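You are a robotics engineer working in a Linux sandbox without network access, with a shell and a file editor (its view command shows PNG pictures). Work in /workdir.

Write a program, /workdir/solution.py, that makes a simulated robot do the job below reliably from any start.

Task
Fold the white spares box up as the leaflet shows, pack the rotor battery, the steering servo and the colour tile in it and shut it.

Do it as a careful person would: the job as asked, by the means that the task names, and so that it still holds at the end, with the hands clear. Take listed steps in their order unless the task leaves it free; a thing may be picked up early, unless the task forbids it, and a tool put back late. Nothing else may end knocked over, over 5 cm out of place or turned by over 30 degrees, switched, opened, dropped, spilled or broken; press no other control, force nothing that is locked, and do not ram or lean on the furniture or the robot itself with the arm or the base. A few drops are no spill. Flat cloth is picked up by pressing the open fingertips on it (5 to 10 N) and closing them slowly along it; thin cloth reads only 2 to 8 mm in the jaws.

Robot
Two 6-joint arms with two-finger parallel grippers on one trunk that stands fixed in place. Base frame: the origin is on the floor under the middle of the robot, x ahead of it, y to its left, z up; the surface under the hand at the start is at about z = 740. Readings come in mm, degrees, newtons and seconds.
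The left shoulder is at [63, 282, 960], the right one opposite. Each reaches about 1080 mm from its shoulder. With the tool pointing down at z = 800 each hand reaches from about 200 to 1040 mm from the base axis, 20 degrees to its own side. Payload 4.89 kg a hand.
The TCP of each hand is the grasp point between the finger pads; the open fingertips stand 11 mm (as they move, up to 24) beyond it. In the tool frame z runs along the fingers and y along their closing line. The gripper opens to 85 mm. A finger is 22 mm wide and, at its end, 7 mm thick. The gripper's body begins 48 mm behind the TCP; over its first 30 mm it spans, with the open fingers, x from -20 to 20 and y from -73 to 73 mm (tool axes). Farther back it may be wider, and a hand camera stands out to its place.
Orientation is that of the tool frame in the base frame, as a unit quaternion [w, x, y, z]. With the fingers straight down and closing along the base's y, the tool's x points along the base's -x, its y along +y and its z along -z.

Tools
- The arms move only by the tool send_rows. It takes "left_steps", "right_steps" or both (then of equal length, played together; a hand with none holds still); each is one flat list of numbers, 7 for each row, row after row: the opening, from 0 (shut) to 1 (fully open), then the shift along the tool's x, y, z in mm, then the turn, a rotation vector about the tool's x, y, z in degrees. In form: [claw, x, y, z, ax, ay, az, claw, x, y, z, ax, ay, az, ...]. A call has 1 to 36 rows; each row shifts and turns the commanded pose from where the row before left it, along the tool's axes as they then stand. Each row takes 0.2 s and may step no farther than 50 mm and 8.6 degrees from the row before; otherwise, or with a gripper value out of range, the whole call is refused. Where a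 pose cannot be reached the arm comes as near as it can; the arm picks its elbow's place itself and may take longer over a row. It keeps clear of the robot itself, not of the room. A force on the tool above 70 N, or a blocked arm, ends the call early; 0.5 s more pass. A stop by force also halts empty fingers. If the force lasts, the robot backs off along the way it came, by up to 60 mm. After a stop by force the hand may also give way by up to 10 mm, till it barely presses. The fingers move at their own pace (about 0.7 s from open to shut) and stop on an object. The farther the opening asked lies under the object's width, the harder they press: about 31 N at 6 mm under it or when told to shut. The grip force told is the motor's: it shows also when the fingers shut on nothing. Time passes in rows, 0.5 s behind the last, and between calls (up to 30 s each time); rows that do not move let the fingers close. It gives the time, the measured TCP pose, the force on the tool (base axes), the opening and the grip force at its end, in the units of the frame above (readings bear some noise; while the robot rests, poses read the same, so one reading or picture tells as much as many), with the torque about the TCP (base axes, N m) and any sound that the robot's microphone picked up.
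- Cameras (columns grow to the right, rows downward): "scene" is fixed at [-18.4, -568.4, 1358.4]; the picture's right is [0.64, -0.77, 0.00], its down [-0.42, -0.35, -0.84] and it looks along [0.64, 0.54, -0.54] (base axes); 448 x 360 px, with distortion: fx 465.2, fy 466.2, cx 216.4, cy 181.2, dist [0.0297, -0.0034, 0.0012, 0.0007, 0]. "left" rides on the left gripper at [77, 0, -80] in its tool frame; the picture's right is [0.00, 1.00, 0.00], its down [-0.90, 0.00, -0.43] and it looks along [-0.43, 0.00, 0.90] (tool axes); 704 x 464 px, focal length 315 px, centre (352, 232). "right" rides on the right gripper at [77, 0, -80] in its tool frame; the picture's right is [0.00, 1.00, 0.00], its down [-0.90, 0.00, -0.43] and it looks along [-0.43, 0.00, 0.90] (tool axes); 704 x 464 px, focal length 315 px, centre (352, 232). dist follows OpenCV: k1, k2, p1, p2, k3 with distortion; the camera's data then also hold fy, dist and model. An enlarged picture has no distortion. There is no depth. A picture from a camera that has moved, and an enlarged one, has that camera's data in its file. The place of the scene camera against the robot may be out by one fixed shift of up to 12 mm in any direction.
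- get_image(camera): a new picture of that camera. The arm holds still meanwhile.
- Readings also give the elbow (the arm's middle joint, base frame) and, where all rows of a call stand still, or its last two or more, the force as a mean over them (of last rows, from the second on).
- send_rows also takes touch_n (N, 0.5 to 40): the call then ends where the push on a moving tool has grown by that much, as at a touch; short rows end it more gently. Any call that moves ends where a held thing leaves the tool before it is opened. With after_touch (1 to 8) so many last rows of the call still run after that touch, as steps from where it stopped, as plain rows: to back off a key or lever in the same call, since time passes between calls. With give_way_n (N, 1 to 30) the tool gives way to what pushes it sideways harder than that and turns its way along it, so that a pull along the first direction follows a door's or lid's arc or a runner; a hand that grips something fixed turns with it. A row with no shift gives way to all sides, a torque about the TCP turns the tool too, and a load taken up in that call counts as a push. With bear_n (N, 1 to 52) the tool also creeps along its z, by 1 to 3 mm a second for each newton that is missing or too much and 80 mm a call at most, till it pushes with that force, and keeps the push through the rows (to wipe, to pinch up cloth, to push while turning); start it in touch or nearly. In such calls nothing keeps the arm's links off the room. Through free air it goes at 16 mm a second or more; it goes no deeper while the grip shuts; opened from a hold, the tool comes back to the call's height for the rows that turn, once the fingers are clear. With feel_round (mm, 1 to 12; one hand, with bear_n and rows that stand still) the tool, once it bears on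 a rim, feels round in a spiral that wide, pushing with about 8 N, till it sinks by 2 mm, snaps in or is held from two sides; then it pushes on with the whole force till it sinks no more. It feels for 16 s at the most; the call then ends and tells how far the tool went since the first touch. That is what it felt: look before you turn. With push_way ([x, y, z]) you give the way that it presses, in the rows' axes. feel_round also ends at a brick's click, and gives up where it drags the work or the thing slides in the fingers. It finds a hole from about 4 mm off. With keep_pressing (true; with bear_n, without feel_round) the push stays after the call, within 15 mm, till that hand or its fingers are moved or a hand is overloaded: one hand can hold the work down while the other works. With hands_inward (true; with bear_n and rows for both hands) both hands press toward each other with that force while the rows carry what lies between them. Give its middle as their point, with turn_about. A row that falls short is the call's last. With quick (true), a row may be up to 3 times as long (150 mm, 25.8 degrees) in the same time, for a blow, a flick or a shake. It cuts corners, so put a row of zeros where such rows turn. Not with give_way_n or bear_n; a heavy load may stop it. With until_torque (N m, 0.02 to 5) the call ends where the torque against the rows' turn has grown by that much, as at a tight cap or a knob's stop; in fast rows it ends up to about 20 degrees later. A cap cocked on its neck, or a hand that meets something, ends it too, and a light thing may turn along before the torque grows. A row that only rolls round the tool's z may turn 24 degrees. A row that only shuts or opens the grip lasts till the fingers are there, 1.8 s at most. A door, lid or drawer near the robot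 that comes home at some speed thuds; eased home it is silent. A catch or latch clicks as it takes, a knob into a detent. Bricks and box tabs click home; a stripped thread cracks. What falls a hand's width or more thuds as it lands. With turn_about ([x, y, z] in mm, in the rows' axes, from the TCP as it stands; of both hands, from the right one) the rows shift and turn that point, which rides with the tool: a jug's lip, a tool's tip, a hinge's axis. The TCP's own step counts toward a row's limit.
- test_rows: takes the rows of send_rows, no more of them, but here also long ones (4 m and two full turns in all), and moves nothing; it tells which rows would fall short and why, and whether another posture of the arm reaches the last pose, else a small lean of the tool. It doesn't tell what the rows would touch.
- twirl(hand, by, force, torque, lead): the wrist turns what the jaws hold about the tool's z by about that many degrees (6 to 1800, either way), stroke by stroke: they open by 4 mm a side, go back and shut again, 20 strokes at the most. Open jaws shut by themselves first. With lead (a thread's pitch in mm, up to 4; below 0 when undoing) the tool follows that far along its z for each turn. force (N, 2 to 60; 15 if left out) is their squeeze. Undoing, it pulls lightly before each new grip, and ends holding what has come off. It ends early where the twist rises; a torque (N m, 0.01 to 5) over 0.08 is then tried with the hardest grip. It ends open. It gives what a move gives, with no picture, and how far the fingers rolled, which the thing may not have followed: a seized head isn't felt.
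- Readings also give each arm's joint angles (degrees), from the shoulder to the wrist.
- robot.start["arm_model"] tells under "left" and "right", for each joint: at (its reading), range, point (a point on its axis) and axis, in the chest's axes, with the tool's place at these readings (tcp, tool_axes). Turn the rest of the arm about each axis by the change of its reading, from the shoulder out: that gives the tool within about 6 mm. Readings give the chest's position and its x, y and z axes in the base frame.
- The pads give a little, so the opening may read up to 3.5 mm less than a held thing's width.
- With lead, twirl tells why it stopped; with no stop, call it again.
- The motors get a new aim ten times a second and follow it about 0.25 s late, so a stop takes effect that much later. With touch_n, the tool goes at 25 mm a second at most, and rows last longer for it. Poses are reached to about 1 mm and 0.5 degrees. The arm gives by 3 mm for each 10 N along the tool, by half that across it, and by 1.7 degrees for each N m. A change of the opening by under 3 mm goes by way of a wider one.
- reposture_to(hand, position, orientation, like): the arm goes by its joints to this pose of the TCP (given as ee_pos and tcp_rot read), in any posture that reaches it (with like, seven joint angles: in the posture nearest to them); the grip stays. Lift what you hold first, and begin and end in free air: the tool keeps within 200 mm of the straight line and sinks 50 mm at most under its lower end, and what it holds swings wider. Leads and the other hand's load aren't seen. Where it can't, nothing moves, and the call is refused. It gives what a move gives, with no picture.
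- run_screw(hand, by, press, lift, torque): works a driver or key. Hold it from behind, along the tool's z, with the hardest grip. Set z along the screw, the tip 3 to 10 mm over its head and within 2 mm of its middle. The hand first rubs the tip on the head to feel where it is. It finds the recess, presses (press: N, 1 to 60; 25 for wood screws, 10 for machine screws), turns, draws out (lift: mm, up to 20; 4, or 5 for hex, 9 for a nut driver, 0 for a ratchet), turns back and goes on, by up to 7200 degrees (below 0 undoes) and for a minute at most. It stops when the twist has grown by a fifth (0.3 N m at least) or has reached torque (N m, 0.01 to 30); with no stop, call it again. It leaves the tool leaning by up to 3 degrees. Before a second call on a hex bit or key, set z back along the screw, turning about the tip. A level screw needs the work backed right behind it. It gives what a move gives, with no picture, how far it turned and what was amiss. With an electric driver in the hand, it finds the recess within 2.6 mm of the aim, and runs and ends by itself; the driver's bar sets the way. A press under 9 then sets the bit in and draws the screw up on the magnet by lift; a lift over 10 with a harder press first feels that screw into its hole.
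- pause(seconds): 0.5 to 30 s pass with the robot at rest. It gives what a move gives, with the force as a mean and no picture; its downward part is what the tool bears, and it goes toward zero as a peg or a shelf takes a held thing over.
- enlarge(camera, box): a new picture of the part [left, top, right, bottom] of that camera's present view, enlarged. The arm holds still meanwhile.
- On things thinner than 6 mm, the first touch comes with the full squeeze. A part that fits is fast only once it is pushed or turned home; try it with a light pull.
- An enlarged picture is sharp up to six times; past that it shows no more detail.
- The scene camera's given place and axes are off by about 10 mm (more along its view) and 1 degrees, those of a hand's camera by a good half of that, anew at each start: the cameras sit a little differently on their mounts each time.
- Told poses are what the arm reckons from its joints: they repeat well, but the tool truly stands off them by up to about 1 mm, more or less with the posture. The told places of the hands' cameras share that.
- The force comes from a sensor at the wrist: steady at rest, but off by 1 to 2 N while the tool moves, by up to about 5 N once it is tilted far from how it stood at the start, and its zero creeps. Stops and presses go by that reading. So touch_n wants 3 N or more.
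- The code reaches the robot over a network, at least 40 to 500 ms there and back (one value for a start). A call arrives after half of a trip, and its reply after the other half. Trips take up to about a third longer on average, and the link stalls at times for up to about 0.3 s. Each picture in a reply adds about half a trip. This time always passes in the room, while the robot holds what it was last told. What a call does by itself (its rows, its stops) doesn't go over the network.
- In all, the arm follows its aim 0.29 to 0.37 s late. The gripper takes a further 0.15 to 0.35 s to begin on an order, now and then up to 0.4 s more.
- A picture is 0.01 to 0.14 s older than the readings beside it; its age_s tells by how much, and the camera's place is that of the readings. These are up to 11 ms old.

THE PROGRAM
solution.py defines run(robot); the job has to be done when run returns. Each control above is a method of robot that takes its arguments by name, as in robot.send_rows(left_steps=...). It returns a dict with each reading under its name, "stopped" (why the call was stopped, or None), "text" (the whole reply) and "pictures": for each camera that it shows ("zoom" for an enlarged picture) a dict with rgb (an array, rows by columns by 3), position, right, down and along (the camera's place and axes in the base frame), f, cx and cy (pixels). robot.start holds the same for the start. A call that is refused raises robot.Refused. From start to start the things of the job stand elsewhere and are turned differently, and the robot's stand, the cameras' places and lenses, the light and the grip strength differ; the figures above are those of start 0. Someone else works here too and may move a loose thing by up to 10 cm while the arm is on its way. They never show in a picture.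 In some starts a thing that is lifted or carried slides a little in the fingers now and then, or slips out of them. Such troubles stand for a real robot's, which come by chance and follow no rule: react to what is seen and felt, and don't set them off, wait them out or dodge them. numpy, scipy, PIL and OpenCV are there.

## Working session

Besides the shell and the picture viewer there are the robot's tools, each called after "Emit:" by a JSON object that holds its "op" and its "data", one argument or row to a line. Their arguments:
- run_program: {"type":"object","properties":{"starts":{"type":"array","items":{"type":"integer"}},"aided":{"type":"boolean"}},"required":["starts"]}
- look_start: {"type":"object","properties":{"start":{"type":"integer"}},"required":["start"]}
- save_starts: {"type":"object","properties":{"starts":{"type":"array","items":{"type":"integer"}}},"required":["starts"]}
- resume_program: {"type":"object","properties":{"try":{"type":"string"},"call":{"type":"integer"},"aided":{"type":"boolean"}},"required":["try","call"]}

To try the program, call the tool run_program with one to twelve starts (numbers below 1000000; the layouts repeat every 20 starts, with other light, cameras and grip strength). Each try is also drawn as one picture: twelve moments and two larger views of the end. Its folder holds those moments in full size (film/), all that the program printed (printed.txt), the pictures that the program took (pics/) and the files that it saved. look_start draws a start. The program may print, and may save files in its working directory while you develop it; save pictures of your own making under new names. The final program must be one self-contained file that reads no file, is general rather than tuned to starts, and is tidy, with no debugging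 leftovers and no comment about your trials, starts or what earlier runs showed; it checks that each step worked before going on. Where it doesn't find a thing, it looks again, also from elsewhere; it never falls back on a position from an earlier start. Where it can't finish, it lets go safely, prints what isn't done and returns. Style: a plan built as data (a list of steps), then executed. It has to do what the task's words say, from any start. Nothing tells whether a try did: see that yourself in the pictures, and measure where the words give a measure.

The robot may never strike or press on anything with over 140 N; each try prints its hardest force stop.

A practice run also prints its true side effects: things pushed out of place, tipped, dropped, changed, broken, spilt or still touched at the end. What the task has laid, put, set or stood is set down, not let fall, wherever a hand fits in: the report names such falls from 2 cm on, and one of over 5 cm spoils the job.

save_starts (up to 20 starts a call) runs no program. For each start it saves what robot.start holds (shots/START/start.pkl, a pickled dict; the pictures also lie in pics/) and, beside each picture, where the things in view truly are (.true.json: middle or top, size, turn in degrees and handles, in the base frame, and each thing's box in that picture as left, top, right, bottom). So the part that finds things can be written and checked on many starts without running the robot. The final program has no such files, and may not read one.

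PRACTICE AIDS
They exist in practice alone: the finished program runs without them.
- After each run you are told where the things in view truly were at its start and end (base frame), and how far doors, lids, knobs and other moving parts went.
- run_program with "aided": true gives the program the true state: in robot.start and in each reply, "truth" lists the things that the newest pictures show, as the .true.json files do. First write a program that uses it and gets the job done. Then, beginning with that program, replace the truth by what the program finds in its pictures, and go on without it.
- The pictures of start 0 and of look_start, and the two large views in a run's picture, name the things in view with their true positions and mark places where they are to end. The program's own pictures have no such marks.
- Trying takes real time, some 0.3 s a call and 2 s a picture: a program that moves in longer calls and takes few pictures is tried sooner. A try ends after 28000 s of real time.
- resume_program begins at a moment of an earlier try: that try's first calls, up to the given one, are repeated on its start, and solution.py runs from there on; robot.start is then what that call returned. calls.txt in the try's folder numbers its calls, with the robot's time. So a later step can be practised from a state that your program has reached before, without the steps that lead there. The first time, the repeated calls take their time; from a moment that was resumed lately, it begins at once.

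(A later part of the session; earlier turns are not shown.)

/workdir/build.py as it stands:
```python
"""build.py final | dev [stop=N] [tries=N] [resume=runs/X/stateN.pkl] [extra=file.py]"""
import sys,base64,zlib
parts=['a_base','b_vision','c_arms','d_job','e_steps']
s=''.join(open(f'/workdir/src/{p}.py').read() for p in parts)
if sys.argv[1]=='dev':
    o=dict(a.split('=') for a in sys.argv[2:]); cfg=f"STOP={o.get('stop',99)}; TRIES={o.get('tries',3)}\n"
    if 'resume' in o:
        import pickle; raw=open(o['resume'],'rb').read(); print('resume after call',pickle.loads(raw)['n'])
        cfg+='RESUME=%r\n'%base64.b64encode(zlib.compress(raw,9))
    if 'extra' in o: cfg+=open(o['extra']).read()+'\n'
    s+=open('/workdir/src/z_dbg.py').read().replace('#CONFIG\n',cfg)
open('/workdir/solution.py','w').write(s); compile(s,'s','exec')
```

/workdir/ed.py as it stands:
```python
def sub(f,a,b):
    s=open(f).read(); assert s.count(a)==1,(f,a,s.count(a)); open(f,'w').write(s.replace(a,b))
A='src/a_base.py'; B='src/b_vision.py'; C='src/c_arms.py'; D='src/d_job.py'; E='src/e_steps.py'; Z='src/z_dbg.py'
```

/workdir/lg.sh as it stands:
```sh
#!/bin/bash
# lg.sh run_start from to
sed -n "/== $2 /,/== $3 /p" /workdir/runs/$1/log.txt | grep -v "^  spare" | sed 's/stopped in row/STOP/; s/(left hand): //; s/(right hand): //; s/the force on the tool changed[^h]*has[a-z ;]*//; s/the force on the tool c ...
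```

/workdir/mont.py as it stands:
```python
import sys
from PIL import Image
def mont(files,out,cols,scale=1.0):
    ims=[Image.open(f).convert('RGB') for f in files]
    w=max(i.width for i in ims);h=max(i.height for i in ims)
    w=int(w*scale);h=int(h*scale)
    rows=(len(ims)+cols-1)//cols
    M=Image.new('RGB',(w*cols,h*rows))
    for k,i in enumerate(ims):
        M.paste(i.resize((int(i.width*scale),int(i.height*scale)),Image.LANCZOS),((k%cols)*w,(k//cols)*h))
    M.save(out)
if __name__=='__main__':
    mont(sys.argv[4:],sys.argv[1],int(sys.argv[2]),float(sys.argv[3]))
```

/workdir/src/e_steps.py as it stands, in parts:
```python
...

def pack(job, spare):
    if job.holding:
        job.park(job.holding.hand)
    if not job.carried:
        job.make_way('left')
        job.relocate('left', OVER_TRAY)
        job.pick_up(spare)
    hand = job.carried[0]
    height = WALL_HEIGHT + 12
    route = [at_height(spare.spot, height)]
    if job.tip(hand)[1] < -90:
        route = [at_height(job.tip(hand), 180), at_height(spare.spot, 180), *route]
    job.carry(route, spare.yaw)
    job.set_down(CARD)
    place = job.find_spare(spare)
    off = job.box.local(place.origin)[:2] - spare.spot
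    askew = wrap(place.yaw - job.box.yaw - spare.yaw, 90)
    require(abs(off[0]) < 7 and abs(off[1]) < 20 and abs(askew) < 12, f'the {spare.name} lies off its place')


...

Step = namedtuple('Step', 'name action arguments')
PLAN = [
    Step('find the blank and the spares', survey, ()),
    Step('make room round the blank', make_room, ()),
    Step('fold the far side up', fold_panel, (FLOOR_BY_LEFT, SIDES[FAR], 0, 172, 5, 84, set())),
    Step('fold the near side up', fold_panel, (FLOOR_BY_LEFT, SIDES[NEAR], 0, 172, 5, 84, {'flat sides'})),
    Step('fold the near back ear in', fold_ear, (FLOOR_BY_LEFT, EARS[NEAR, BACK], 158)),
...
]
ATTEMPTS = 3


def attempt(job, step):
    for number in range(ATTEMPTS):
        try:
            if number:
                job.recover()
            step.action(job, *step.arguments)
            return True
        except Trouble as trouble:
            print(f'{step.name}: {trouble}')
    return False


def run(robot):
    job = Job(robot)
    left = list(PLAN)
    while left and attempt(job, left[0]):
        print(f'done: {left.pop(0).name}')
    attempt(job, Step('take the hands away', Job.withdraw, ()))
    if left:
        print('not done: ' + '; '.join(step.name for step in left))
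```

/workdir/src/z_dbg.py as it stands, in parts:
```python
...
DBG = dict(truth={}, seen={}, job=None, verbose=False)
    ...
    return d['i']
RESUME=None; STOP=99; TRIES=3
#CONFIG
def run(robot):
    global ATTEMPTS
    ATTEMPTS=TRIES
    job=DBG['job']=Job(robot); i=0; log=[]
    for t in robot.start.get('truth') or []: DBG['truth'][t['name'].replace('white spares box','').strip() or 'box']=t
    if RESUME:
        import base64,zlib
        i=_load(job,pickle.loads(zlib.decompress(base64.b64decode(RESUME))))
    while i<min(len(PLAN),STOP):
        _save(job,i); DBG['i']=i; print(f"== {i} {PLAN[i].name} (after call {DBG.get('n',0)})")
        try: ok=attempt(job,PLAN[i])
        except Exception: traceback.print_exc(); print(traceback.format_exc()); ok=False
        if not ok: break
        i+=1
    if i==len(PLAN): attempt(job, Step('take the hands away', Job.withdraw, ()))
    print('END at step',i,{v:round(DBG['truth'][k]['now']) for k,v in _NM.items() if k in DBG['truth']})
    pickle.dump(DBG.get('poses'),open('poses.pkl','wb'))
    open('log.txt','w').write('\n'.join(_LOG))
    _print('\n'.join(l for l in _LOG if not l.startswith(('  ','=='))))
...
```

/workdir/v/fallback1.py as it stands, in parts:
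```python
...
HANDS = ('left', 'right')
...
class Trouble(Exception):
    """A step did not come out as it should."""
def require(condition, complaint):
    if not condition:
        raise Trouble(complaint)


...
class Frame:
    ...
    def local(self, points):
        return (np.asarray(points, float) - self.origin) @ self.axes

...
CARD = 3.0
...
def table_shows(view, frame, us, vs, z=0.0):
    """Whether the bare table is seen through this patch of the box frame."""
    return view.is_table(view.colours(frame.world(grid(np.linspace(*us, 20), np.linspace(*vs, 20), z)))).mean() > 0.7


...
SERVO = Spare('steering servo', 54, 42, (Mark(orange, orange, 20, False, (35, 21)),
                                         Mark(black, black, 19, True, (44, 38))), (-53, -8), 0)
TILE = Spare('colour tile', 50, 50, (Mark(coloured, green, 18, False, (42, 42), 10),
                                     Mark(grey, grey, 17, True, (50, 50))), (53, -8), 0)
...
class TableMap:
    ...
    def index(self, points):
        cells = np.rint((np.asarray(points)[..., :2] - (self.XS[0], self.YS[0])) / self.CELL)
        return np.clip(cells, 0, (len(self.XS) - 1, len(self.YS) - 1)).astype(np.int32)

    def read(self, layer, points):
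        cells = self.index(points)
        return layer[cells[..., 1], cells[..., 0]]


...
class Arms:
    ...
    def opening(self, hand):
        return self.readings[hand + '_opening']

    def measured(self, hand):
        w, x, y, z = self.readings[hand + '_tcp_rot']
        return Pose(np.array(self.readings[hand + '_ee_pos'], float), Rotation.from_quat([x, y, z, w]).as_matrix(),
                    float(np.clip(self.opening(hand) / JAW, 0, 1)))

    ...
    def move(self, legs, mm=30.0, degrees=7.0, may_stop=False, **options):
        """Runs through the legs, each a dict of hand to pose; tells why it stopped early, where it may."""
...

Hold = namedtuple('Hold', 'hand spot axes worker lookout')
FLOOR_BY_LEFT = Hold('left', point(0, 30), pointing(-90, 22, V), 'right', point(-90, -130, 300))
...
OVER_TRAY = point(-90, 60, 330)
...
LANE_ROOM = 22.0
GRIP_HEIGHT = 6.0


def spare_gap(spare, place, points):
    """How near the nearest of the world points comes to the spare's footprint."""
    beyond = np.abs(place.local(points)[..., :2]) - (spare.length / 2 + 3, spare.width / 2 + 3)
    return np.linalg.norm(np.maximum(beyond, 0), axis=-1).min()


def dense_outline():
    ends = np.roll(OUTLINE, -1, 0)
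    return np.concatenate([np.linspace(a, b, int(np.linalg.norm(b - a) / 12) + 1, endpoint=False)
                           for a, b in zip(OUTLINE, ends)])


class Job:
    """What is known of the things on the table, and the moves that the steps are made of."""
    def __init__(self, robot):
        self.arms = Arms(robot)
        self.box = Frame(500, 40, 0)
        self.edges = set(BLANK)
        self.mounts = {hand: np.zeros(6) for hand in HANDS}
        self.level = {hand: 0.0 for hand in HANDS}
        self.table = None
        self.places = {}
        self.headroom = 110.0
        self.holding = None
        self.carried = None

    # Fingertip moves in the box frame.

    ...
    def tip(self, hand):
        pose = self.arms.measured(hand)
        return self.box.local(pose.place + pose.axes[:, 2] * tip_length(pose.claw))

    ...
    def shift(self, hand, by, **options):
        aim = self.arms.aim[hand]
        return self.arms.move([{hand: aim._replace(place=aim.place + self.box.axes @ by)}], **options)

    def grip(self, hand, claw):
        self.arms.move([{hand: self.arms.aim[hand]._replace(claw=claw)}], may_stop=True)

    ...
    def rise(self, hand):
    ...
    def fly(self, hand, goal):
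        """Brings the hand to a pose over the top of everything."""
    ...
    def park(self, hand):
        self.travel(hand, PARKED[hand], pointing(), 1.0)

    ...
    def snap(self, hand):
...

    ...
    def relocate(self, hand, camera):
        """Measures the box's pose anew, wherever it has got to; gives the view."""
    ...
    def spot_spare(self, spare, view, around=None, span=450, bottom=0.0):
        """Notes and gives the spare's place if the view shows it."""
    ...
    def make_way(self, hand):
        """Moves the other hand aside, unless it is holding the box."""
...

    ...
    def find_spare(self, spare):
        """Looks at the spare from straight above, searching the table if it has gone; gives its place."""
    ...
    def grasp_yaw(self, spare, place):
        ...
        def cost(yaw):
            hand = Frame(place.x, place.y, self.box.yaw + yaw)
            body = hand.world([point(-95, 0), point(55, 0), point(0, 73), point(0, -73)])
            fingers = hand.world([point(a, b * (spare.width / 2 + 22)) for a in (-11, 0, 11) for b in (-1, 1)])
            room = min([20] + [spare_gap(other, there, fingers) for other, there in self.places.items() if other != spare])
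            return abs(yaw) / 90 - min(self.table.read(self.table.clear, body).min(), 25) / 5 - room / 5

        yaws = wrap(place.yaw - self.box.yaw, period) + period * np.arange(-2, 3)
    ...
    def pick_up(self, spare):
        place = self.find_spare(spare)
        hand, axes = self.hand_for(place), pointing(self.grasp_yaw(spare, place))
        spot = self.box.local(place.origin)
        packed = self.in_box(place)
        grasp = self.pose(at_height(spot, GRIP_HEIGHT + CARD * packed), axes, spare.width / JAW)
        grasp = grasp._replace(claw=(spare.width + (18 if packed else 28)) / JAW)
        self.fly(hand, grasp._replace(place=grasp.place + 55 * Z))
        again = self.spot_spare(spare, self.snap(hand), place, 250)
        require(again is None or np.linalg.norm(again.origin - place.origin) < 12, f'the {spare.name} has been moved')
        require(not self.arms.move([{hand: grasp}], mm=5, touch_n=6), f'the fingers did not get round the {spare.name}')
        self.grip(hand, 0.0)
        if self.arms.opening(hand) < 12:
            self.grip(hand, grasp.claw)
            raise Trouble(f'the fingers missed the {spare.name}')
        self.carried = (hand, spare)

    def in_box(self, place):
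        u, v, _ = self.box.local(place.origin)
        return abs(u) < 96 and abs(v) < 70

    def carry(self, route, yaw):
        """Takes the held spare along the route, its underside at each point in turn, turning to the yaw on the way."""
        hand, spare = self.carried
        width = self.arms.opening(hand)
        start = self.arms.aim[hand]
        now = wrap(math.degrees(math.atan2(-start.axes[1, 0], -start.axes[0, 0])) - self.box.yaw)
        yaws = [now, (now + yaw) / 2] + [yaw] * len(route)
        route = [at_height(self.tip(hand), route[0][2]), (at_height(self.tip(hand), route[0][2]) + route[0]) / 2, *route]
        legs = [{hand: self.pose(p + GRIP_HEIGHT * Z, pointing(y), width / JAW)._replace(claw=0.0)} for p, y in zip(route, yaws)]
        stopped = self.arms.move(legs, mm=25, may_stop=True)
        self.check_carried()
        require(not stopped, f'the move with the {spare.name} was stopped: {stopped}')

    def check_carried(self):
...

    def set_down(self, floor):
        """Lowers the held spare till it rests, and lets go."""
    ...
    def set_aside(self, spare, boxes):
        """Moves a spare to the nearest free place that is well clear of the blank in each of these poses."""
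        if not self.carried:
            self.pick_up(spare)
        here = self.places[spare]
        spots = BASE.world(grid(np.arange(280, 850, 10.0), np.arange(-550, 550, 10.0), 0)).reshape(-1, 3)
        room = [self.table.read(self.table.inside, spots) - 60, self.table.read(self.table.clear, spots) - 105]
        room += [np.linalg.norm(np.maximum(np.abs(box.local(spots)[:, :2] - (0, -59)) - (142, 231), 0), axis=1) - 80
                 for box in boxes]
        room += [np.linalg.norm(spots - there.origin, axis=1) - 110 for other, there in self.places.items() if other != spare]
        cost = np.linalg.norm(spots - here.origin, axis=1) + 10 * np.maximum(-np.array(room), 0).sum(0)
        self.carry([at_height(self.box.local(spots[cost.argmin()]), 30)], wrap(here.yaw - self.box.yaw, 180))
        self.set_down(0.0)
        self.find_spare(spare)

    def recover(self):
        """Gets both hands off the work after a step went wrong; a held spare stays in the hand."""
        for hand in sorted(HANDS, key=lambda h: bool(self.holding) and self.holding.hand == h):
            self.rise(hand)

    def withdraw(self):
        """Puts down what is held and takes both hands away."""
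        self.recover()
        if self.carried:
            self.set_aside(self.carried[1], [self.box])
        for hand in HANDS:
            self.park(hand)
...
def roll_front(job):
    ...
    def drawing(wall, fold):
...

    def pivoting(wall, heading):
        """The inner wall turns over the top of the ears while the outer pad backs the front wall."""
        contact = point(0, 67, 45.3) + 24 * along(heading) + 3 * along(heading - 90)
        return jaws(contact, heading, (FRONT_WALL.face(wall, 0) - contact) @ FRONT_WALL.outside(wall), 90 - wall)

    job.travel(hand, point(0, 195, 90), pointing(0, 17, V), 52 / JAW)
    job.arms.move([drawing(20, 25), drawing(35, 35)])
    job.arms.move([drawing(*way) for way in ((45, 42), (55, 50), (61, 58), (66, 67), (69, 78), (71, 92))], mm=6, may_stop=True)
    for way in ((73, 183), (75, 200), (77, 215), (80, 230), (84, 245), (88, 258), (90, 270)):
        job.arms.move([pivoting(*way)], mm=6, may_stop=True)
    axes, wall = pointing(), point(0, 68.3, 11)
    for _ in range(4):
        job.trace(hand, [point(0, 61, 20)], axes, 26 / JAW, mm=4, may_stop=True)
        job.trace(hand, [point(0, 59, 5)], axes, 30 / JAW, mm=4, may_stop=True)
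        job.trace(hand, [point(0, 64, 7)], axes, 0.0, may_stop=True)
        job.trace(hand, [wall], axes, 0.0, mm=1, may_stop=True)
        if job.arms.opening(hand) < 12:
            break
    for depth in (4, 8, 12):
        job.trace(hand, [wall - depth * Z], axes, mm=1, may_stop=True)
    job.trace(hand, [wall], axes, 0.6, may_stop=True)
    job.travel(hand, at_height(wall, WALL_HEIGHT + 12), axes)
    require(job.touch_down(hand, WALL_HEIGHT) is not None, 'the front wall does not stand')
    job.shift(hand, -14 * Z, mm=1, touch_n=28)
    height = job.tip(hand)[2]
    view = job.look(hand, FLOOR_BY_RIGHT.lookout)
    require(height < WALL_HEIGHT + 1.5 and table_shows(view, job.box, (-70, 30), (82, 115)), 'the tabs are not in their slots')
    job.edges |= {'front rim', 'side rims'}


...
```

```bash
cd /workdir; python3 - <<'EOF'
from ed import *
sub(D,'''def dense_outline():''','''def beyond_oblong(points, middle, half):
    """How far each point lies outside an oblong in the plane; below zero inside it."""
    beyond = np.abs(points[..., :2] - middle) - half
    return np.linalg.norm(np.maximum(beyond, 0), axis=-1) + np.minimum(beyond.max(-1), 0)


def dense_outline():''')
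sub(D,'''    beyond = np.abs(place.local(points)[..., :2]) - (spare.length / 2 + 3, spare.width / 2 + 3)
    return np.linalg.norm(np.maximum(beyond, 0), axis=-1).min()
''','''    return max(0, beyond_oblong(place.local(points), (0, 0), (spare.length / 2 + 3, spare.width / 2 + 3)).min())
''')
s=open(D).read()
i=s.index('def spare_gap'); j=s.index('def beyond_oblong'); k=s.index('def dense_outline')
open(D,'w').write(s[:i]+s[j:k]+s[i:j]+s[k:])
sub(D,'''        room += [np.linalg.norm(np.maximum(np.abs(box.local(spots)[:, :2] - (0, -59)) - (142, 231), 0), axis=1) - 80
                 for box in boxes]
''','''        room += [beyond_oblong(box.local(spots), *BLANK_OBLONG) - 80 for box in boxes]
''')
sub(D,'''GRIP_HEIGHT = 6.0
''','''GRIP_HEIGHT = 6.0
# The room that the flat blank, the tray and the open lid take: (middle, half sizes).
BLANK_OBLONG, TRAY_OBLONG, LID_OBLONG = ((0, -59), (142, 231)), ((0, 0), (96, 68)), ((0, -145), (118, 42))
''')
sub(D,'''            room = min([20] + [spare_gap(other, there, fingers) for other, there in self.places.items() if other != spare])
            return abs(yaw) / 90 - min(self.table.read(self.table.clear, body).min(), 25) / 5 - room / 5
''','''            finger_room = min(20, np.abs(beyond_oblong(self.box.local(fingers), *TRAY_OBLONG)).min(),
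                              *(spare_gap(other, there, fingers) for other, there in self.places.items() if other != spare))
            body_room = min(25, self.table.read(self.table.clear, body).min(),
                            beyond_oblong(self.box.local(body), *LID_OBLONG).min() + 10)
            return abs(yaw) / 90 - (finger_room + body_room) / 5
''')
sub(D,'''        again = self.spot_spare(spare, self.snap(hand), place, 250)
        require(again is None or np.linalg.norm(again.origin - place.origin) < 12, f'the {spare.name} has been moved')
        require(not self.arms.move([{hand: grasp}], mm=5, touch_n=6), f'the fingers did not get round the {spare.name}')
        self.grip(hand, 0.0)
''','''        view = self.snap(hand)
        again = self.spot_spare(spare, view, place, 250)
        gone = np.linalg.norm(again.origin - place.origin) > 12 if again else table_shows(view, place, (-8, 8), (-8, 8), 15)
        require(not gone, f'the {spare.name} has been moved')
        if self.arms.move([{hand: grasp}], mm=5, touch_n=6):
            require(packed and self.tip(hand)[2] < 30, f'the fingers did not get round the {spare.name}')
            self.shift(hand, 5 * Z)
        self.grip(hand, 0.0)
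''')
sub(D,'''        packed = self.in_box(place)
''','''        packed = beyond_oblong(spot, *TRAY_OBLONG) < 0
''')
sub(D,'''    def in_box(self, place):
        u, v, _ = self.box.local(place.origin)
        return abs(u) < 96 and abs(v) < 70

''','')
sub(E,'''def pack(job, spare):
    if job.holding:
        job.park(job.holding.hand)
    if not job.carried:
        job.make_way('left')
        job.relocate('left', OVER_TRAY)
        job.pick_up(spare)
''','''def look_into_tray(job):
    job.make_way('left')
    job.relocate('left', OVER_TRAY)


def lower_into_tray(job, outward):
    """Lowers the held spare; if it has slid in the fingers and meets a wall or its neighbour, steps away from that."""
    hand = job.carried[0]
    for _ in range(3):
        if not job.shift(hand, (CARD + GRIP_HEIGHT + 12 - job.tip(hand)[2]) * Z, mm=5, touch_n=6):
            break
        job.check_carried()
        on_wall = job.tip(hand)[2] > 40
        job.shift(hand, 6 * Z)
        job.shift(hand, 8 * (-outward if on_wall else outward))
    job.set_down(CARD)


def pack(job, spare):
    """Carries the spare to its place in the tray, over the open lid if need be, and sees that it lies there."""
    if job.holding:
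        job.park(job.holding.hand)
    if not job.carried:
        look_into_tray(job)
        job.pick_up(spare)
''')
sub(E,'''    job.set_down(CARD)
    place = job.find_spare(spare)
''','''    lower_into_tray(job, np.sign(spare.spot[0]) * U)
    look_into_tray(job)
    place = job.find_spare(spare)
''')
sub(E,"Step = namedtuple('Step', 'name action arguments')","Step = namedtuple('Step', 'name action arguments attempts', defaults=((), 3))")
for n in ('BATTERY','SERVO','TILE'): sub(E,f"pack, ({n},))",f"pack, ({n},), 6)")
s=open(E).read(); s=s.replace(", ()),\n","),\n").replace("Job.withdraw, ())","Job.withdraw)").replace("ATTEMPTS = 3\n","").replace("range(ATTEMPTS)","range(step.attempts)"); open(E,'w').write(s)
sub(Z,'''    global ATTEMPTS
    ATTEMPTS=TRIES
''','''    if TRIES!=3: PLAN[:]=[s._replace(attempts=TRIES) for s in PLAN]
''')
sub(Z,"    while i<min(len(PLAN),STOP):","    AFTER(job)\n    while i<min(len(PLAN),STOP):")
sub(Z,"RESUME=None; STOP=99; TRIES=3","RESUME=None; STOP=99; TRIES=3; AFTER=lambda job:None")
EOF
tail -45 src/e_steps.py
```

```text
Step = namedtuple('Step', 'name action arguments attempts', defaults=((), 3))
PLAN = [
    Step('find the blank and the spares', survey),
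    Step('make room round the blank', make_room),
    Step('fold the far side up', fold_panel, (FLOOR_BY_LEFT, SIDES[FAR], 0, 172, 5, 84, set())),
    Step('fold the near side up', fold_panel, (FLOOR_BY_LEFT, SIDES[NEAR], 0, 172, 5, 84, {'flat sides'})),
    Step('fold the near back ear in', fold_ear, (FLOOR_BY_LEFT, EARS[NEAR, BACK], 158)),
    Step('fold the far back ear in', fold_ear, (FLOOR_BY_LEFT, EARS[FAR, BACK], 158)),
    Step('fold the far front ear in', fold_ear, (FLOOR_BY_RIGHT, EARS[FAR, FRONT], 145)),
    Step('fold the near front ear in', fold_ear, (FLOOR_BY_RIGHT, EARS[NEAR, FRONT], 145)),
    Step('raise the front wall', raise_front),
    Step('roll the inner wall into its slots', roll_front),
    Step('fold the far wing up', fold_panel, (LID_BY_LEFT, WINGS[FAR], 0, 98, 0.5, 35, set())),
    Step('fold the near wing up', fold_panel, (LID_BY_LEFT, WINGS[NEAR], 0, 98, 0.5, 35, {'flat wings'})),
    Step('fold the flap up', fold_panel, (LID_BY_LEFT, FLAP, 90, 172, 5, 90, {'flat flap'})),
    Step('raise the back wall', raise_back),
    Step('pack the rotor battery', pack, (BATTERY,), 6),
    Step('pack the steering servo', pack, (SERVO,), 6),
    Step('pack the colour tile', pack, (TILE,), 6),
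    Step('shut the lid with its wings and flap inside', shut_lid),
]


def attempt(job, step):
    for number in range(step.attempts):
        try:
            if number:
                job.recover()
            step.action(job, *step.arguments)
            return True
        except Trouble as trouble:
            print(f'{step.name}: {trouble}')
    return False


def run(robot):
    job = Job(robot)
    left = list(PLAN)
    while left and attempt(job, left[0]):
        print(f'done: {left.pop(0).name}')
    attempt(job, Step('take the hands away', Job.withdraw))
    if left:
        print('not done: ' + '; '.join(step.name for step in left))
```

```bash
cd /workdir; python3 - <<'EOF'
from ed import *
sub(E,'''    job.arms.move([drawing(*way) for way in ((45, 42), (55, 50), (61, 58), (66, 67), (69, 78), (71, 92))], mm=6, may_stop=True)
''','''    wide = ((45, 42), (55, 50), (61, 58), (66, 67), (69, 78), (71, 92))
    tight = ((45, 42), (48, 70), (52, 90), (59, 100), (66, 106))
    job.arms.move([drawing(*way) for way in (tight if job.curled else wide)], mm=6, may_stop=True)
    job.curled = True
''')
sub(E,'''        if job.arms.opening(hand) < 12:
            break
    for depth''','''        if job.arms.opening(hand) < 12:
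            break
    else:
        job.grip(hand, 0.6)
        raise Trouble('the inner wall did not come in')
    for depth''')
sub(D,"        self.holding = None\n        self.carried = None\n\n    # Fingertip","        self.curled = False\n        self.holding = None\n        self.carried = None\n\n    # Fingertip")
sub(D,"Hold = namedtuple(","Load = namedtuple('Load', 'hand spare grasp')\nHold = namedtuple(")
sub(D,"self.carried = (hand, spare)","self.carried = Load(hand, spare, grasp)")
s=open(D).read(); s=s.replace("hand, spare = self.carried","hand, spare, _ = self.carried"); open(D,'w').write(s)
sub(D,'''        if not self.carried:
            self.pick_up(spare)
        here''','''        self.pick_up(spare)
        here''')
sub(D,'''        """Gets both hands off the work after a step went wrong; a held spare stays in the hand."""
        for hand in sorted(HANDS, key=lambda h: bool(self.holding) and self.holding.hand == h):
            self.rise(hand)

    def withdraw(self):
        """Puts down what is held and takes both hands away."""
        self.recover()
        if self.carried:
            self.set_aside(self.carried[1], [self.box])
''','''        """Gets both hands off the work, and puts a held spare back where it came from."""
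        for hand in sorted(HANDS, key=lambda h: bool(self.holding) and self.holding.hand == h):
            self.rise(hand)
        if self.carried:
            hand, _, grasp = self.carried
            self.fly(hand, grasp._replace(place=grasp.place + 60 * Z, claw=0.0))
            self.set_down(0.0)

    def withdraw(self):
        self.recover()
''')
sub(E,'''    if not job.carried:
        look_into_tray(job)
        job.pick_up(spare)
    hand = job.carried[0]
''','''    look_into_tray(job)
    job.pick_up(spare)
    hand = job.carried.hand
''')
sub(E,"    hand = job.carried[0]\n    for _","    hand = job.carried.hand\n    for _")
EOF
cat > v/x_roll.py <<'EOF'
def AFTER(job):
    job.curled=True; DBG['n']=149
    for h in HANDS: job.arms.aim[h]=job.arms.measured(h)
    job.recover()
EOF
sed -n '147,150p' runs/037_start58/calls.txt; python3 build.py dev stop=10 tries=2 resume=runs/037_start58/state9.pkl extra=v/x_roll.py
```

```text
147 325.8 s send_rows
148 327.3 s send_rows
149 327.6 s get_image
150 329.1 s send_rows
resume after call 121
```

Emit:
{"op": "resume_program", "data": {
  "try": "037_start58",
  "call": 149,
  "aided": true
}}

```text
start 58: the program ran to its end; ended at 398 s after 34 calls; force stops 0; side effects: fs box is still touched; picture: runs/041_start58/film.png
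truly, at the start (base frame, mm): white spares box middle [421.0, 99.0, 741.0], turned 177.0 degrees; rotor battery middle [482.0, 369.0, 750.0], turned -104.0 degrees; white spares box inside top [421.0, 98.0, 743.0], turned 177.0 degrees; steering servo middle [342.0, 353.0, 750.0], turned 63.0 degrees; colour tile middle [544.0, -278.0, 749.0], turned -29.0 degrees; white spares box left lid wing middle [520.0, -94.0, 741.0], turned to 0.0 degrees (shut 90.0, open 0.0); white spares box left back ear middle [535.0, -2.0, 741.0], turned to 0.0 degrees (shut 90.0, open 0.0); white spares box inner wall middle [428.0, 248.0, 741.0], turned to 0.0 degrees (shut 90.0, open 0.0); white spares box lid middle [411.0, -86.0, 741.0], turned to -0.0 degrees (shut 90.0, open 0.0); white spares box back wall middle [416.0, 4.0, 741.0], turned to -0.0 degrees (shut 90.0, open 0.0); white spares box left side middle [541.0, 93.0, 741.0], turned to 0.0 degrees (shut 90.0, open 0.0); white spares box wall top middle [427.0, 221.0, 741.0], turned to -0.0 degrees (shut 90.0, open 0.0); leaflet middle [804.0, 92.0, 873.0], turned -101.0 degrees; white spares box lid flap middle [406.0, -171.0, 741.0], turned to 0.0 degrees (shut 90.0, open 0.0); white spares box left front ear middle [546.0, 190.0, 741.0], turned to -0.0 degrees (shut 90.0, open 0.0); white spares box front wall middle [426.0, 194.0, 741.0], turned to -0.0 degrees (shut 90.0, open 0.0)
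truly, at the end (base frame, mm): white spares box middle [455.0, 91.0, 741.0], turned 177.0 degrees; rotor battery middle [482.0, 369.0, 750.0], turned -104.0 degrees; white spares box inside top [455.0, 90.0, 743.0], turned 177.0 degrees; steering servo middle [342.0, 353.0, 750.0], turned 63.0 degrees; colour tile middle [544.0, -278.0, 749.0], turned -29.0 degrees; white spares box back wall middle [451.0, -4.0, 742.0], turned to 0.5 degrees (shut 90.0, open 0.0); white spares box left back ear middle [522.0, 16.0, 764.0], turned to 80.7 degrees (shut 90.0, open 0.0); white spares box right back ear middle [382.0, 22.0, 764.0], turned to 81.0 degrees (shut 90.0, open 0.0); white spares box inner wall middle [458.0, 156.0, 765.0], turned to 87.6 degrees (shut 90.0, open 0.0); white spares box left side middle [551.0, 87.0, 765.0], turned to 90.8 degrees (shut 90.0, open 0.0); white spares box right side middle [359.0, 96.0, 765.0], turned to 90.8 degrees (shut 90.0, open 0.0); white spares box wall top middle [458.0, 160.0, 788.0], turned to 91.5 degrees (shut 90.0, open 0.0); white spares box front wall middle [459.0, 163.0, 765.0], turned to 89.4 degrees (shut 90.0, open 0.0); white spares box lid middle [447.0, -94.0, 742.0], turned to -0.2 degrees (shut 90.0, open 0.0); white spares box left lid wing middle [556.0, -102.0, 742.0], turned to 0.1 degrees (shut 90.0, open 0.0); white spares box right lid wing middle [337.0, -91.0, 742.0], turned to 0.1 degrees (shut 90.0, open 0.0)
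truly, parts that move: white spares box left lid wing turns from 90 (shut) to 0 (open) degrees: 0 at the start, 0 to 0.1 on the way, 0.1 at the end; white spares box left back ear turns from 90 (shut) to 0 (open) degrees: 0 at the start, -73.9 to 141.1 on the way, 80.7 at the end; white spares box inner wall turns from 90 (shut) to 0 (open) degrees: 0 at the start, 0 to 109.4 on the way, 87.6 at the end; white spares box lid turns from 90 (shut) to 0 (open) degrees: -0 at the start, -0.2 to 0.1 on the way, -0.2 at the end; white spares box back wall turns from 90 (shut) to 0 (open) degrees: -0 at the start, -0.1 to 0.6 on the way, 0.5 at the end; white spares box left side turns from 90 (shut) to 0 (open) degrees: 0 at the start, 0 to 159.4 on the way, 90.8 at the end; white spares box wall top turns from 90 (shut) to 0 (open) degrees: -0 at the start, -0 to 98.7 on the way, 91.5 at the end; white spares box lid flap turns from 90 (shut) to 0 (open) degrees: 0 at the start, 0 to 0.1 on the way, 0.1 at the end
END at step 10 {'RS': 91, 'LS': 91, 'RF': 90, 'LF': 90, 'RB': 81, 'LB': 81, 'FW': 89, 'WT': 92, 'IW': 88, 'BW': 0, 'LID': 0, 'FL': 0, 'RW': 0, 'LW': 0}
```

```bash
cd /workdir; ./lg.sh 041_start58 9 10
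```

```text
== 9 roll the inner wall into its slots (after call 150)
 #151 t=332 |l [-39.5 329.7 270.4] F[-0.2 -0.1 -0.5] o85 
 #152 t=335 |r [ -13.6 -129.8 209. ] F[ 0.5 0.4 -0.2] o85 
 look 1.6 box454.8,90.5,-2.7 err[-0.8 0.5 -0.3] 
 #154 t=339 |r [ -0.3 -24.6 62.6] F[ 0. -0.8 -0.3] o51 
 #155 t=342 |r [ -0.4 -24.6 12.4] F[-0.4 -0.8 -0.1] o51 
 #156 t=344 |r [ -0.4 -24.6 7.2] F[-0.4 -0.6 -0.3] o51 STOP 6 touch 
 #157 t=346 |r [ 0.8 -24.3 6.2] F[-3.7 -1.8 32. ] o54 
 #158 t=349 |l [ -0.7 194.7 90.2] F[-0. 0.3 0.2] o52 
 #159 t=350 |l [ -0.6 158.2 59.4] F[ 0.1 0.5 -0.4] o52 
 #160 t=355 FW=64 WT=68 IW=42 |l [-0.3 78.6 46. ] F[-0.1 1.2 1. ] o52 
 #161 t=356 FW=74 IW=44 |l [-0.4 63.3 41.9] F[0.1 2.4 1.1] o42 
 #162 t=358 FW=76 WT=72 IW=48 |l [-0.2 62.8 37. ] F[0.9 2.7 2.7] o38 
 #163 t=360 FW=78 WT=61 IW=64 |l [-0. 62.4 34.2] F[-0.9 1.4 8.4] o36 g5 
 #164 t=362 FW=83 WT=51 IW=84 |l [-0.1 62.5 30.5] F[-0.1 -0.8 7.2] o30 g5 
 #165 t=364 RF=90 LF=90 FW=87 WT=72 IW=80 |l [-0.4 64.4 25. ] F[ 1.9 -0.3 0. ] o22 g4 STOP 1 left
 #166 t=366 WT=88 IW=75 |l [-0.3 66.5 24.3] F[-0.8 -1.8 4.6] o17 g7 
 #167 t=368 |l [-0.2 66.6 24.3] F[-3.3 -2.4 7.6] o17 g24 
 #168 t=370 FW=89 WT=84 IW=64 |l [-0.1 61.1 21.2] F[-2.2 3. 1.7] o26 
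 #169 t=372 IW=66 |l [-0.1 59. 5.8] F[-1.6 1.1 0.6] o31 
 #170 t=374 WT=72 IW=99 |l [ 0.3 66.5 6.6] F[-0.4 8.4 -0.2] o16 g21 
 #171 t=377 WT=71 IW=109 |l [ 0.1 69.4 7.9] F[ 2.5 3.7 -6.4] o9 g22 
 #172 t=379 |l [ 0.3 69.3 6.9] F[ 0.8 5.2 -0.7] o9 g24 
 #173 t=380 |l [ 0.3 69.2 6.8] F[-2.4 6.2 9.1] o9 g23 
 #174 t=382 WT=73 IW=107 |l [ 0.4 69.3 6.6] F[-4.1 7. 17.2] o9 g23 
 #175 t=384 WT=77 IW=102 |l [-0.1 68.5 11.4] F[-0.4 0.6 0. ] o51 
 #176 t=386 |l [ 0.3 68.6 110.6] F[-0.4 0.3 -0.9] o51 
 #177 t=388 |l [-0.2 68.1 62.7] F[ 0.1 0.5 -0.2] o0 
 #178 t=389 |l [ 0.2 68.1 54.6] F[0.1 0.4 0. ] o0 
 #179 t=391 WT=81 IW=98 |l [-0.3 68.3 50.7] F[0.1 0.4 0.3] o0 STOP 6 touch : click, click
 #180 t=395 WT=92 IW=88 |l [ 0. 68. 49.4] F[-1.1 -1. 2.9] o0 STOP 14 touch 
 #181 t=396 |l [ -0.1 68.2 109.5] F[ 0.3 0.1 -0.7] o0 
 #182 t=398 |l [-13.3 140.5 208.5] F[-0.1 0.5 -0.4] o85 
END at step 10 {'RS': 91, 'LS': 91, 'RF': 90, 'LF': 90, 'RB': 81, 'LB': 81, 'FW': 89, 'WT': 92, 'IW': 88, 'BW': 0, 'LID': 0, 'FL': 0, 'RW': 0, 'LW': 0}
```

```bash
cd /workdir; cat > v/x_pack.py <<'EOF'
_carry=Job.carry; _N={}
def _carry2(self,route,yaw):
    sp=self.carried.spare; n=_N[sp.name]=_N.get(sp.name,0)+1
    if sp is SERVO and n==1: route=[p+13*U for p in route]
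    if sp is TILE and n==1:
        _carry(self,[p-24*U for p in route],yaw); self.grip(self.carried.hand,1.0); self.grip(self.carried.hand,0.0); self.check_carried()
    if sp is TILE and n==2: route=[p+20*U for p in route]
    _carry(self,route,yaw)
Job.carry=_carry2
EOF
python3 build.py dev resume=runs/039_start44/state15.pkl extra=v/x_pack.py
```

```text
resume after call 244
```

Emit:
{"op": "resume_program", "data": {
  "try": "039_start44",
  "call": 244,
  "aided": true
}}

```text
start 44: the program ran to its end; ended at 722 s after 167 calls; force stops 0; side effects: fs target was dropped, not set down; colour tile was let fall 6 cm into its place; picture: runs/042_start44/film.png
truly, at the start (base frame, mm): white spares box middle [466.0, -17.0, 741.0], turned -177.0 degrees; rotor battery middle [477.0, 344.0, 750.0], turned 74.0 degrees; white spares box inside top [466.0, -19.0, 743.0], turned -177.0 degrees; steering servo middle [443.0, 232.0, 750.0], turned 108.0 degrees; colour tile middle [342.0, -311.0, 749.0], turned 139.0 degrees; white spares box left lid wing middle [587.0, -199.0, 741.0], turned to 0.0 degrees (shut 90.0, open 0.0); white spares box lid flap middle [482.0, -288.0, 741.0], turned to 0.0 degrees (shut 90.0, open 0.0); white spares box lid middle [477.0, -202.0, 741.0], turned to -0.0 degrees (shut 90.0, open 0.0); white spares box left back ear middle [591.0, -105.0, 741.0], turned to 0.0 degrees (shut 90.0, open 0.0); leaflet middle [753.0, 69.0, 873.0], turned -76.0 degrees; white spares box left front ear middle [580.0, 87.0, 741.0], turned to -0.0 degrees (shut 90.0, open 0.0); white spares box back wall middle [472.0, -112.0, 741.0], turned to -0.0 degrees (shut 90.0, open 0.0); white spares box inner wall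 middle [457.0, 131.0, 741.0], turned to 0.0 degrees (shut 90.0, open 0.0); white spares box wall top middle [459.0, 105.0, 741.0], turned to -0.0 degrees (shut 90.0, open 0.0); white spares box right lid wing middle [368.0, -212.0, 741.0], turned to 0.0 degrees (shut 90.0, open 0.0); white spares box left side middle [586.0, -10.0, 741.0], turned to 0.0 degrees (shut 90.0, open 0.0)
truly, at the end (base frame, mm): white spares box middle [473.0, -18.0, 741.0], turned -176.0 degrees; rotor battery middle [472.0, -25.0, 753.0], turned -86.0 degrees; white spares box inside top [473.0, -20.0, 743.0], turned -176.0 degrees; steering servo middle [421.0, -29.0, 753.0], turned -177.0 degrees; colour tile middle [540.0, -23.0, 752.0], turned 88.0 degrees; white spares box lid flap middle [484.0, -186.0, 890.0], turned to 99.0 degrees (shut 90.0, open 0.0); white spares box left lid wing middle [585.0, -147.0, 838.0], turned to 48.3 degrees (shut 90.0, open 0.0); white spares box wall top middle [468.0, 50.0, 789.0], turned to 87.1 degrees (shut 90.0, open 0.0); white spares box lid middle [482.0, -163.0, 828.0], turned to 7.9 degrees (shut 90.0, open 0.0); white spares box front wall middle [468.0, 54.0, 765.0], turned to 89.4 degrees (shut 90.0, open 0.0); white spares box inner wall middle [468.0, 46.0, 766.0], turned to 92.0 degrees (shut 90.0, open 0.0); white spares box right lid wing middle [378.0, -161.0, 838.0], turned to 47.2 degrees (shut 90.0, open 0.0); white spares box right side middle [376.0, -25.0, 765.0], turned to 89.9 degrees (shut 90.0, open 0.0); white spares box left back ear middle [547.0, -83.0, 765.0], turned to 87.4 degrees (shut 90.0, open 0.0); white spares box left side middle [569.0, -12.0, 765.0], turned to 89.9 degrees (shut 90.0, open 0.0);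 white spares box back wall middle [478.0, -106.0, 758.0], turned to 45.0 degrees (shut 90.0, open 0.0)
truly, parts that move: white spares box left lid wing turns from 90 (shut) to 0 (open) degrees: 0 at the start, 0 to 92.9 on the way, 48.3 at the end; white spares box lid flap turns from 90 (shut) to 0 (open) degrees: 0 at the start, 0 to 168.1 on the way, 99 at the end; white spares box lid turns from 90 (shut) to 0 (open) degrees: -0 at the start, -0.3 to 20.4 on the way, 7.9 at the end; white spares box left back ear turns from 90 (shut) to 0 (open) degrees: 0 at the start, -75.5 to 153 on the way, 87.4 at the end; white spares box left front ear turns from 90 (shut) to 0 (open) degrees: -0 at the start, -75.6 to 141.5 on the way, 89.6 at the end; white spares box back wall turns from 90 (shut) to 0 (open) degrees: -0 at the start, -0.2 to 90.5 on the way, 45 at the end; white spares box inner wall turns from 90 (shut) to 0 (open) degrees: 0 at the start, 0 to 109.7 on the way, 92 at the end; white spares box wall top turns from 90 (shut) to 0 (open) degrees: -0 at the start, -0 to 92.4 on the way, 87.1 at the end
pack the steering servo: the steering servo lies off its place
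pack the colour tile: the colour tile slipped out of the fingers
pack the colour tile: the colour tile was not to be seen
pack the colour tile: the colour tile was not to be seen
pack the colour tile: the colour tile was not to be seen
pack the colour tile: the colour tile was not to be seen
pack the colour tile: the colour tile was not to be seen
END at step 16 {'RS': 90, 'LS': 90, 'RF': 90, 'LF': 90, 'RB': 87, 'LB': 87, 'FW': 89, 'WT': 87, 'IW': 92, 'BW': 45, 'LID': 8, 'FL': 99, 'RW': 47, 'LW': 48}
```

```bash
cd /workdir; sed -n "/== 15 /,\$p" runs/042_start44/log.txt | sed 's/stopped in row/STOP/; s/(left hand): //; s/(right hand): //; s/the force on the tool changed.*/touch/; s/  */ /g' | cut -c1-130 | head -84; ls runs/042_start44/pics/*.png | sed 's/.*\///; s/.png//' | head -30 | tr '\n' ' '
```

```text
== 15 pack the steering servo (after call 244)
 #245 t=490 RS=90 LS=90 RF=90 LF=90 RB=87 LB=88 FW=89 WT=87 IW=92 BW=45 LID=8 FL=99 RW=47 LW=48 |l [-12.8 60. 239.1] F[-0.9 1.1 -1
 look 0.4 box471.6,-18.1,3.8 err[0.4 0.1 0.2] 
 #247 t=492 |l [ 55.5 251.2 230.4] F[-0.5 0.8 -1. ] o85 
 spare steering servo [ -6.4 252. ] -72 err [-0.9 -5.6] -0
 #249 t=496 |l [ -6.6 251.4 67.8] F[-0.5 0.5 -0.6] o70 
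 spare steering servo [ -7.6 252.5] -73 err [-0. -4.6] 1
 #251 t=499 |l [ -5.7 251.8 12.9] F[-0.9 0.8 -0.9] o70 
 #252 t=501 |l [ -5.9 251.9 7. ] F[-0.3 0.8 -0.7] o42 g20 
 #253 t=505 |l [-41. -8.1 67.8] F[-0.6 1.2 -1.7] o42 g20 
 #254 t=507 |l [-39.9 -8.4 21.5] F[-1.4 0.4 0.9] o42 g20 
 #255 t=509 |l [-40.5 -7.7 14.9] F[-0.5 0.9 0.1] o42 g20 STOP 7 touch
 #256 t=511 |l [-40.5 -7.7 16.8] F[-1. 0.6 -0.5] o53 
 #257 t=513 |l [-40.8 -7.4 200.8] F[-0.8 1.4 -1.4] o53 
 #258 t=514 |l [-13.8 60.2 239.9] F[-1. 0.9 -0.3] o85 
 look 0.5 box471.7,-17.7,3.8 err[ 0.3 -0.4 0.2] 
 #260 t=515 |l [ 20.7 -8. 229.8] F[-1.2 0.8 -1.1] o85 
 spare steering servo [-43.7 -3. ] 0 err [ 2.7 -5.5] 3
pack the steering servo: the steering servo lies off its place
 #262 t=516 |l [-14.1 59.9 239.2] F[-0.3 0.6 -0.7] o85 
 look 0.6 box471.3,-18.0,3.7 err[ 0.7 -0. 0.3] 
 #264 t=518 |l [ 18.1 -2.8 229.5] F[-0.8 0.8 -0.9] o85 
 spare steering servo [-42.9 -3. ] 4 err [ 2. -5.4] -1
 #266 t=520 |l [-42.8 -3. 67.2] F[-0.8 0.8 -0.6] o60 
 spare steering servo [-37.8 -1.8] 0 err [-2.7 -6.7] 3
 #268 t=523 |l [-42.6 -3.2 12.5] F[-0.4 1. -1.1] o60 
 #269 t=525 |l [-42.6 -3.1 9.5] F[-0.7 1. -0.7] o43 g20 
 #270 t=527 |l [-52.6 -7.4 67.4] F[-0.7 1.2 -1.6] o43 g19 
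 #271 t=530 |l [-52.5 -8.2 21.9] F[-0. 0.8 -1.2] o43 g20 
 #272 t=532 |l [-52.5 -8.3 9.3] F[-0.3 0.3 0. ] o43 g19 STOP 11 touch
 #273 t=534 |l [-52.6 -8.3 11.2] F[-0.8 0.9 -0.7] o54 
 #274 t=536 |l [-52.6 -7.5 200.6] F[-0.8 1. -1.5] o54 
 #275 t=537 |l [-13.5 61.4 239.2] F[-1.2 0.5 -1.1] o85 
 look 0.5 box471.7,-17.9,3.8 err[ 0.3 -0.1 0.2] 
 #277 t=539 |l [ 8.5 -8.7 229.1] F[-0.3 1. -1.4] o85 
 spare steering servo [-49.9 -4.1] 0 err [-1.2 -3.7] 3
== 16 pack the colour tile (after call 278)
 #279 t=540 |l [-12.8 59.7 238.8] F[-0.9 0.4 -1. ] o85 
 look 0.2 box471.6,-17.9,3.7 err[ 0.4 -0.1 0.3] 
 #281 t=542 |l [-39.1 330.1 269.7] F[-0.7 1. -0.9] o85 
 #282 t=544 |r [ -86.8 -285.8 229. ] F[-0.1 -0.3 -0.3] o85 
 spare colour tile [-147.3 -284.5] 45 err [-0.5 1.1] 4
 #284 t=546 |r [-148. -285. 68.2] F[-0.5 -0.1 0.1] o78 
 spare colour tile [-149.4 -285.4] 45 err [1.6 0.4] 4
 #286 t=550 |r [-146.8 -284.8 13.3] F[-0.2 -0.1 -0.2] o78 
 #287 t=552 |r [-147.3 -284.8 6.2] F[-0.5 -0.2 -0.2] o51 
 #288 t=560 |r [28.2 -7.2 68.7] F[-0. -0.4 -0.2] o51 
 #289 t=561 |r [28.3 -7.2 78.1] F[-0.3 0.2 -0.2] o85 
 #290 t=563 |r [28.3 -7.2 65. ] F[-0.2 0.1 0. ] o0 
pack the colour tile: the colour tile slipped out of the fingers
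 #291 t=565 |r [ 28.6 -7.4 200. ] F[-0.1 -0.6 -0.5] o0 
 #292 t=568 |r [ -41.4 -398.3 270.6] F[-0.4 0.1 -0.5] o85 
 #293 t=570 |l [-13.3 59.1 239.8] F[-0.9 1.3 -1. ] o85 
 look 0.6 box472.2,-17.9,3.7 err[ 0.8 -0.1 0.3] 
 #295 t=572 |l [ 89.6 -7.5 229.4] F[-1.1 0.8 -0.9] o85 
 #297 t=574 |l [ 0.9 172.4 289.2] F[-0.5 0.5 -0.9] o85 
 #299 t=576 |l [200.8 158.7 289.7] F[ 0.1 0.8 -1.2] o85 
 #301 t=578 |l [-40.4 329.2 269.7] F[-0.6 0.9 -1.3] o85 
 #302 t=580 |r [ -18.1 -127.2 289.6] F[-0.3 0. -0.6] o85 
 #304 t=583 |r [ 181.3 -141.3 289.1] F[-0.3 -0.4 -0.1] o85 
 #306 t=587 |r [ -39.2 -400.7 270.6] F[-0.2 -0.5 -0.5] o85 
 #307 t=588 |l [ 17.7 421.6 289.2] F[-0.5 0.4 -1.4] o85 
 #309 t=590 |l [217.6 407.4 288.8] F[-1. 1.3 -1.2] o85 
 #311 t=592 |l [-41.3 329.8 269.4] F[-0.9 0.8 -1.3] o85 
 #312 t=593 |r [ -34.2 -377.3 289.3] F[-0. -0.7 -0.5] o85 
 #314 t=595 |r [ 165.6 -390.9 288.6] F[-0.2 -0.7 -0.7] o85 
pack the colour tile: the colour tile was not to be seen
 #316 t=598 |r [ -40.4 -399.9 269.8] F[-0. -0.6 -0.6] o85 
 #317 t=600 |l [-13. 59. 238.5] F[-0.8 1.1 -1. ] o85 
 look 0.2 box472.0,-17.9,3.7 err[ 1. -0.1 0.3] 
 #319 t=602 |l [ 90.5 -7.4 228.8] F[-0.6 0.5 -0.9] o85 
 #321 t=604 |l [ 0.9 172.3 288.8] F[-0.8 0.5 -0.7] o85 
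 #323 t=606 |l [201. 159.6 288.9] F[-0.6 1.1 -1. ] o85 
 #325 t=608 |l [-40.5 329.2 269.2] F[-0.2 1.3 -1.1] o85 
 #326 t=610 |r [ -18.2 -127. 289.4] F[-0.2 -0.9 -0.3] o85 
 #328 t=613 |r [ 180. -140.4 289.4] F[-0.3 -0.2 -0.1] o85 
 #330 t=616 |r [ -40.8 -400. 270. ] F[ 0.1 -0.2 -0.4] o85 
 #331 t=617 |l [ 16.5 421.4 288.9] F[-0.6 0.6 -0.9] o85 
 #333 t=620 |l [216.3 408.9 289.2] F[-1.2 1.3 -1.1] o85 
 #335 t=623 |l [-40.3 329.4 269.9] F[-0.6 1.2 -1.1] o85 
 #336 t=624 |r [ -35.7 -376.9 289.8] F[-0.3 -0.6 -0.4] o85 
 #338 t=626 |r [ 163.9 -389.7 289.6] F[-0.2 -1.1 -0.5] o85 
pack the colour tile: the colour tile was not to be seen
 #340 t=629 |r [ -41. -399.8 269.8] F[ 0.3 -0.4 -0.2] o85 
287_left 289_left 291_left 293_left 303_left 305_left 307_left 309_left 311_left 321_left 323_left 325_left 328_right 330_right 340_left 342_left 344_left 346_left 349_right 351_right 354_left 356_left 359_right 362_right 365_left 367_left 369_left 371_left 374_right 376_right 
```

```bash
cd /workdir; a=runs/042_start44/pics; python3 mont.py /tmp/m.png 2 1 $a/340_left.png $a/342_left.png $a/305_left.png $a/311_left.png
```

```text
(no output)
```

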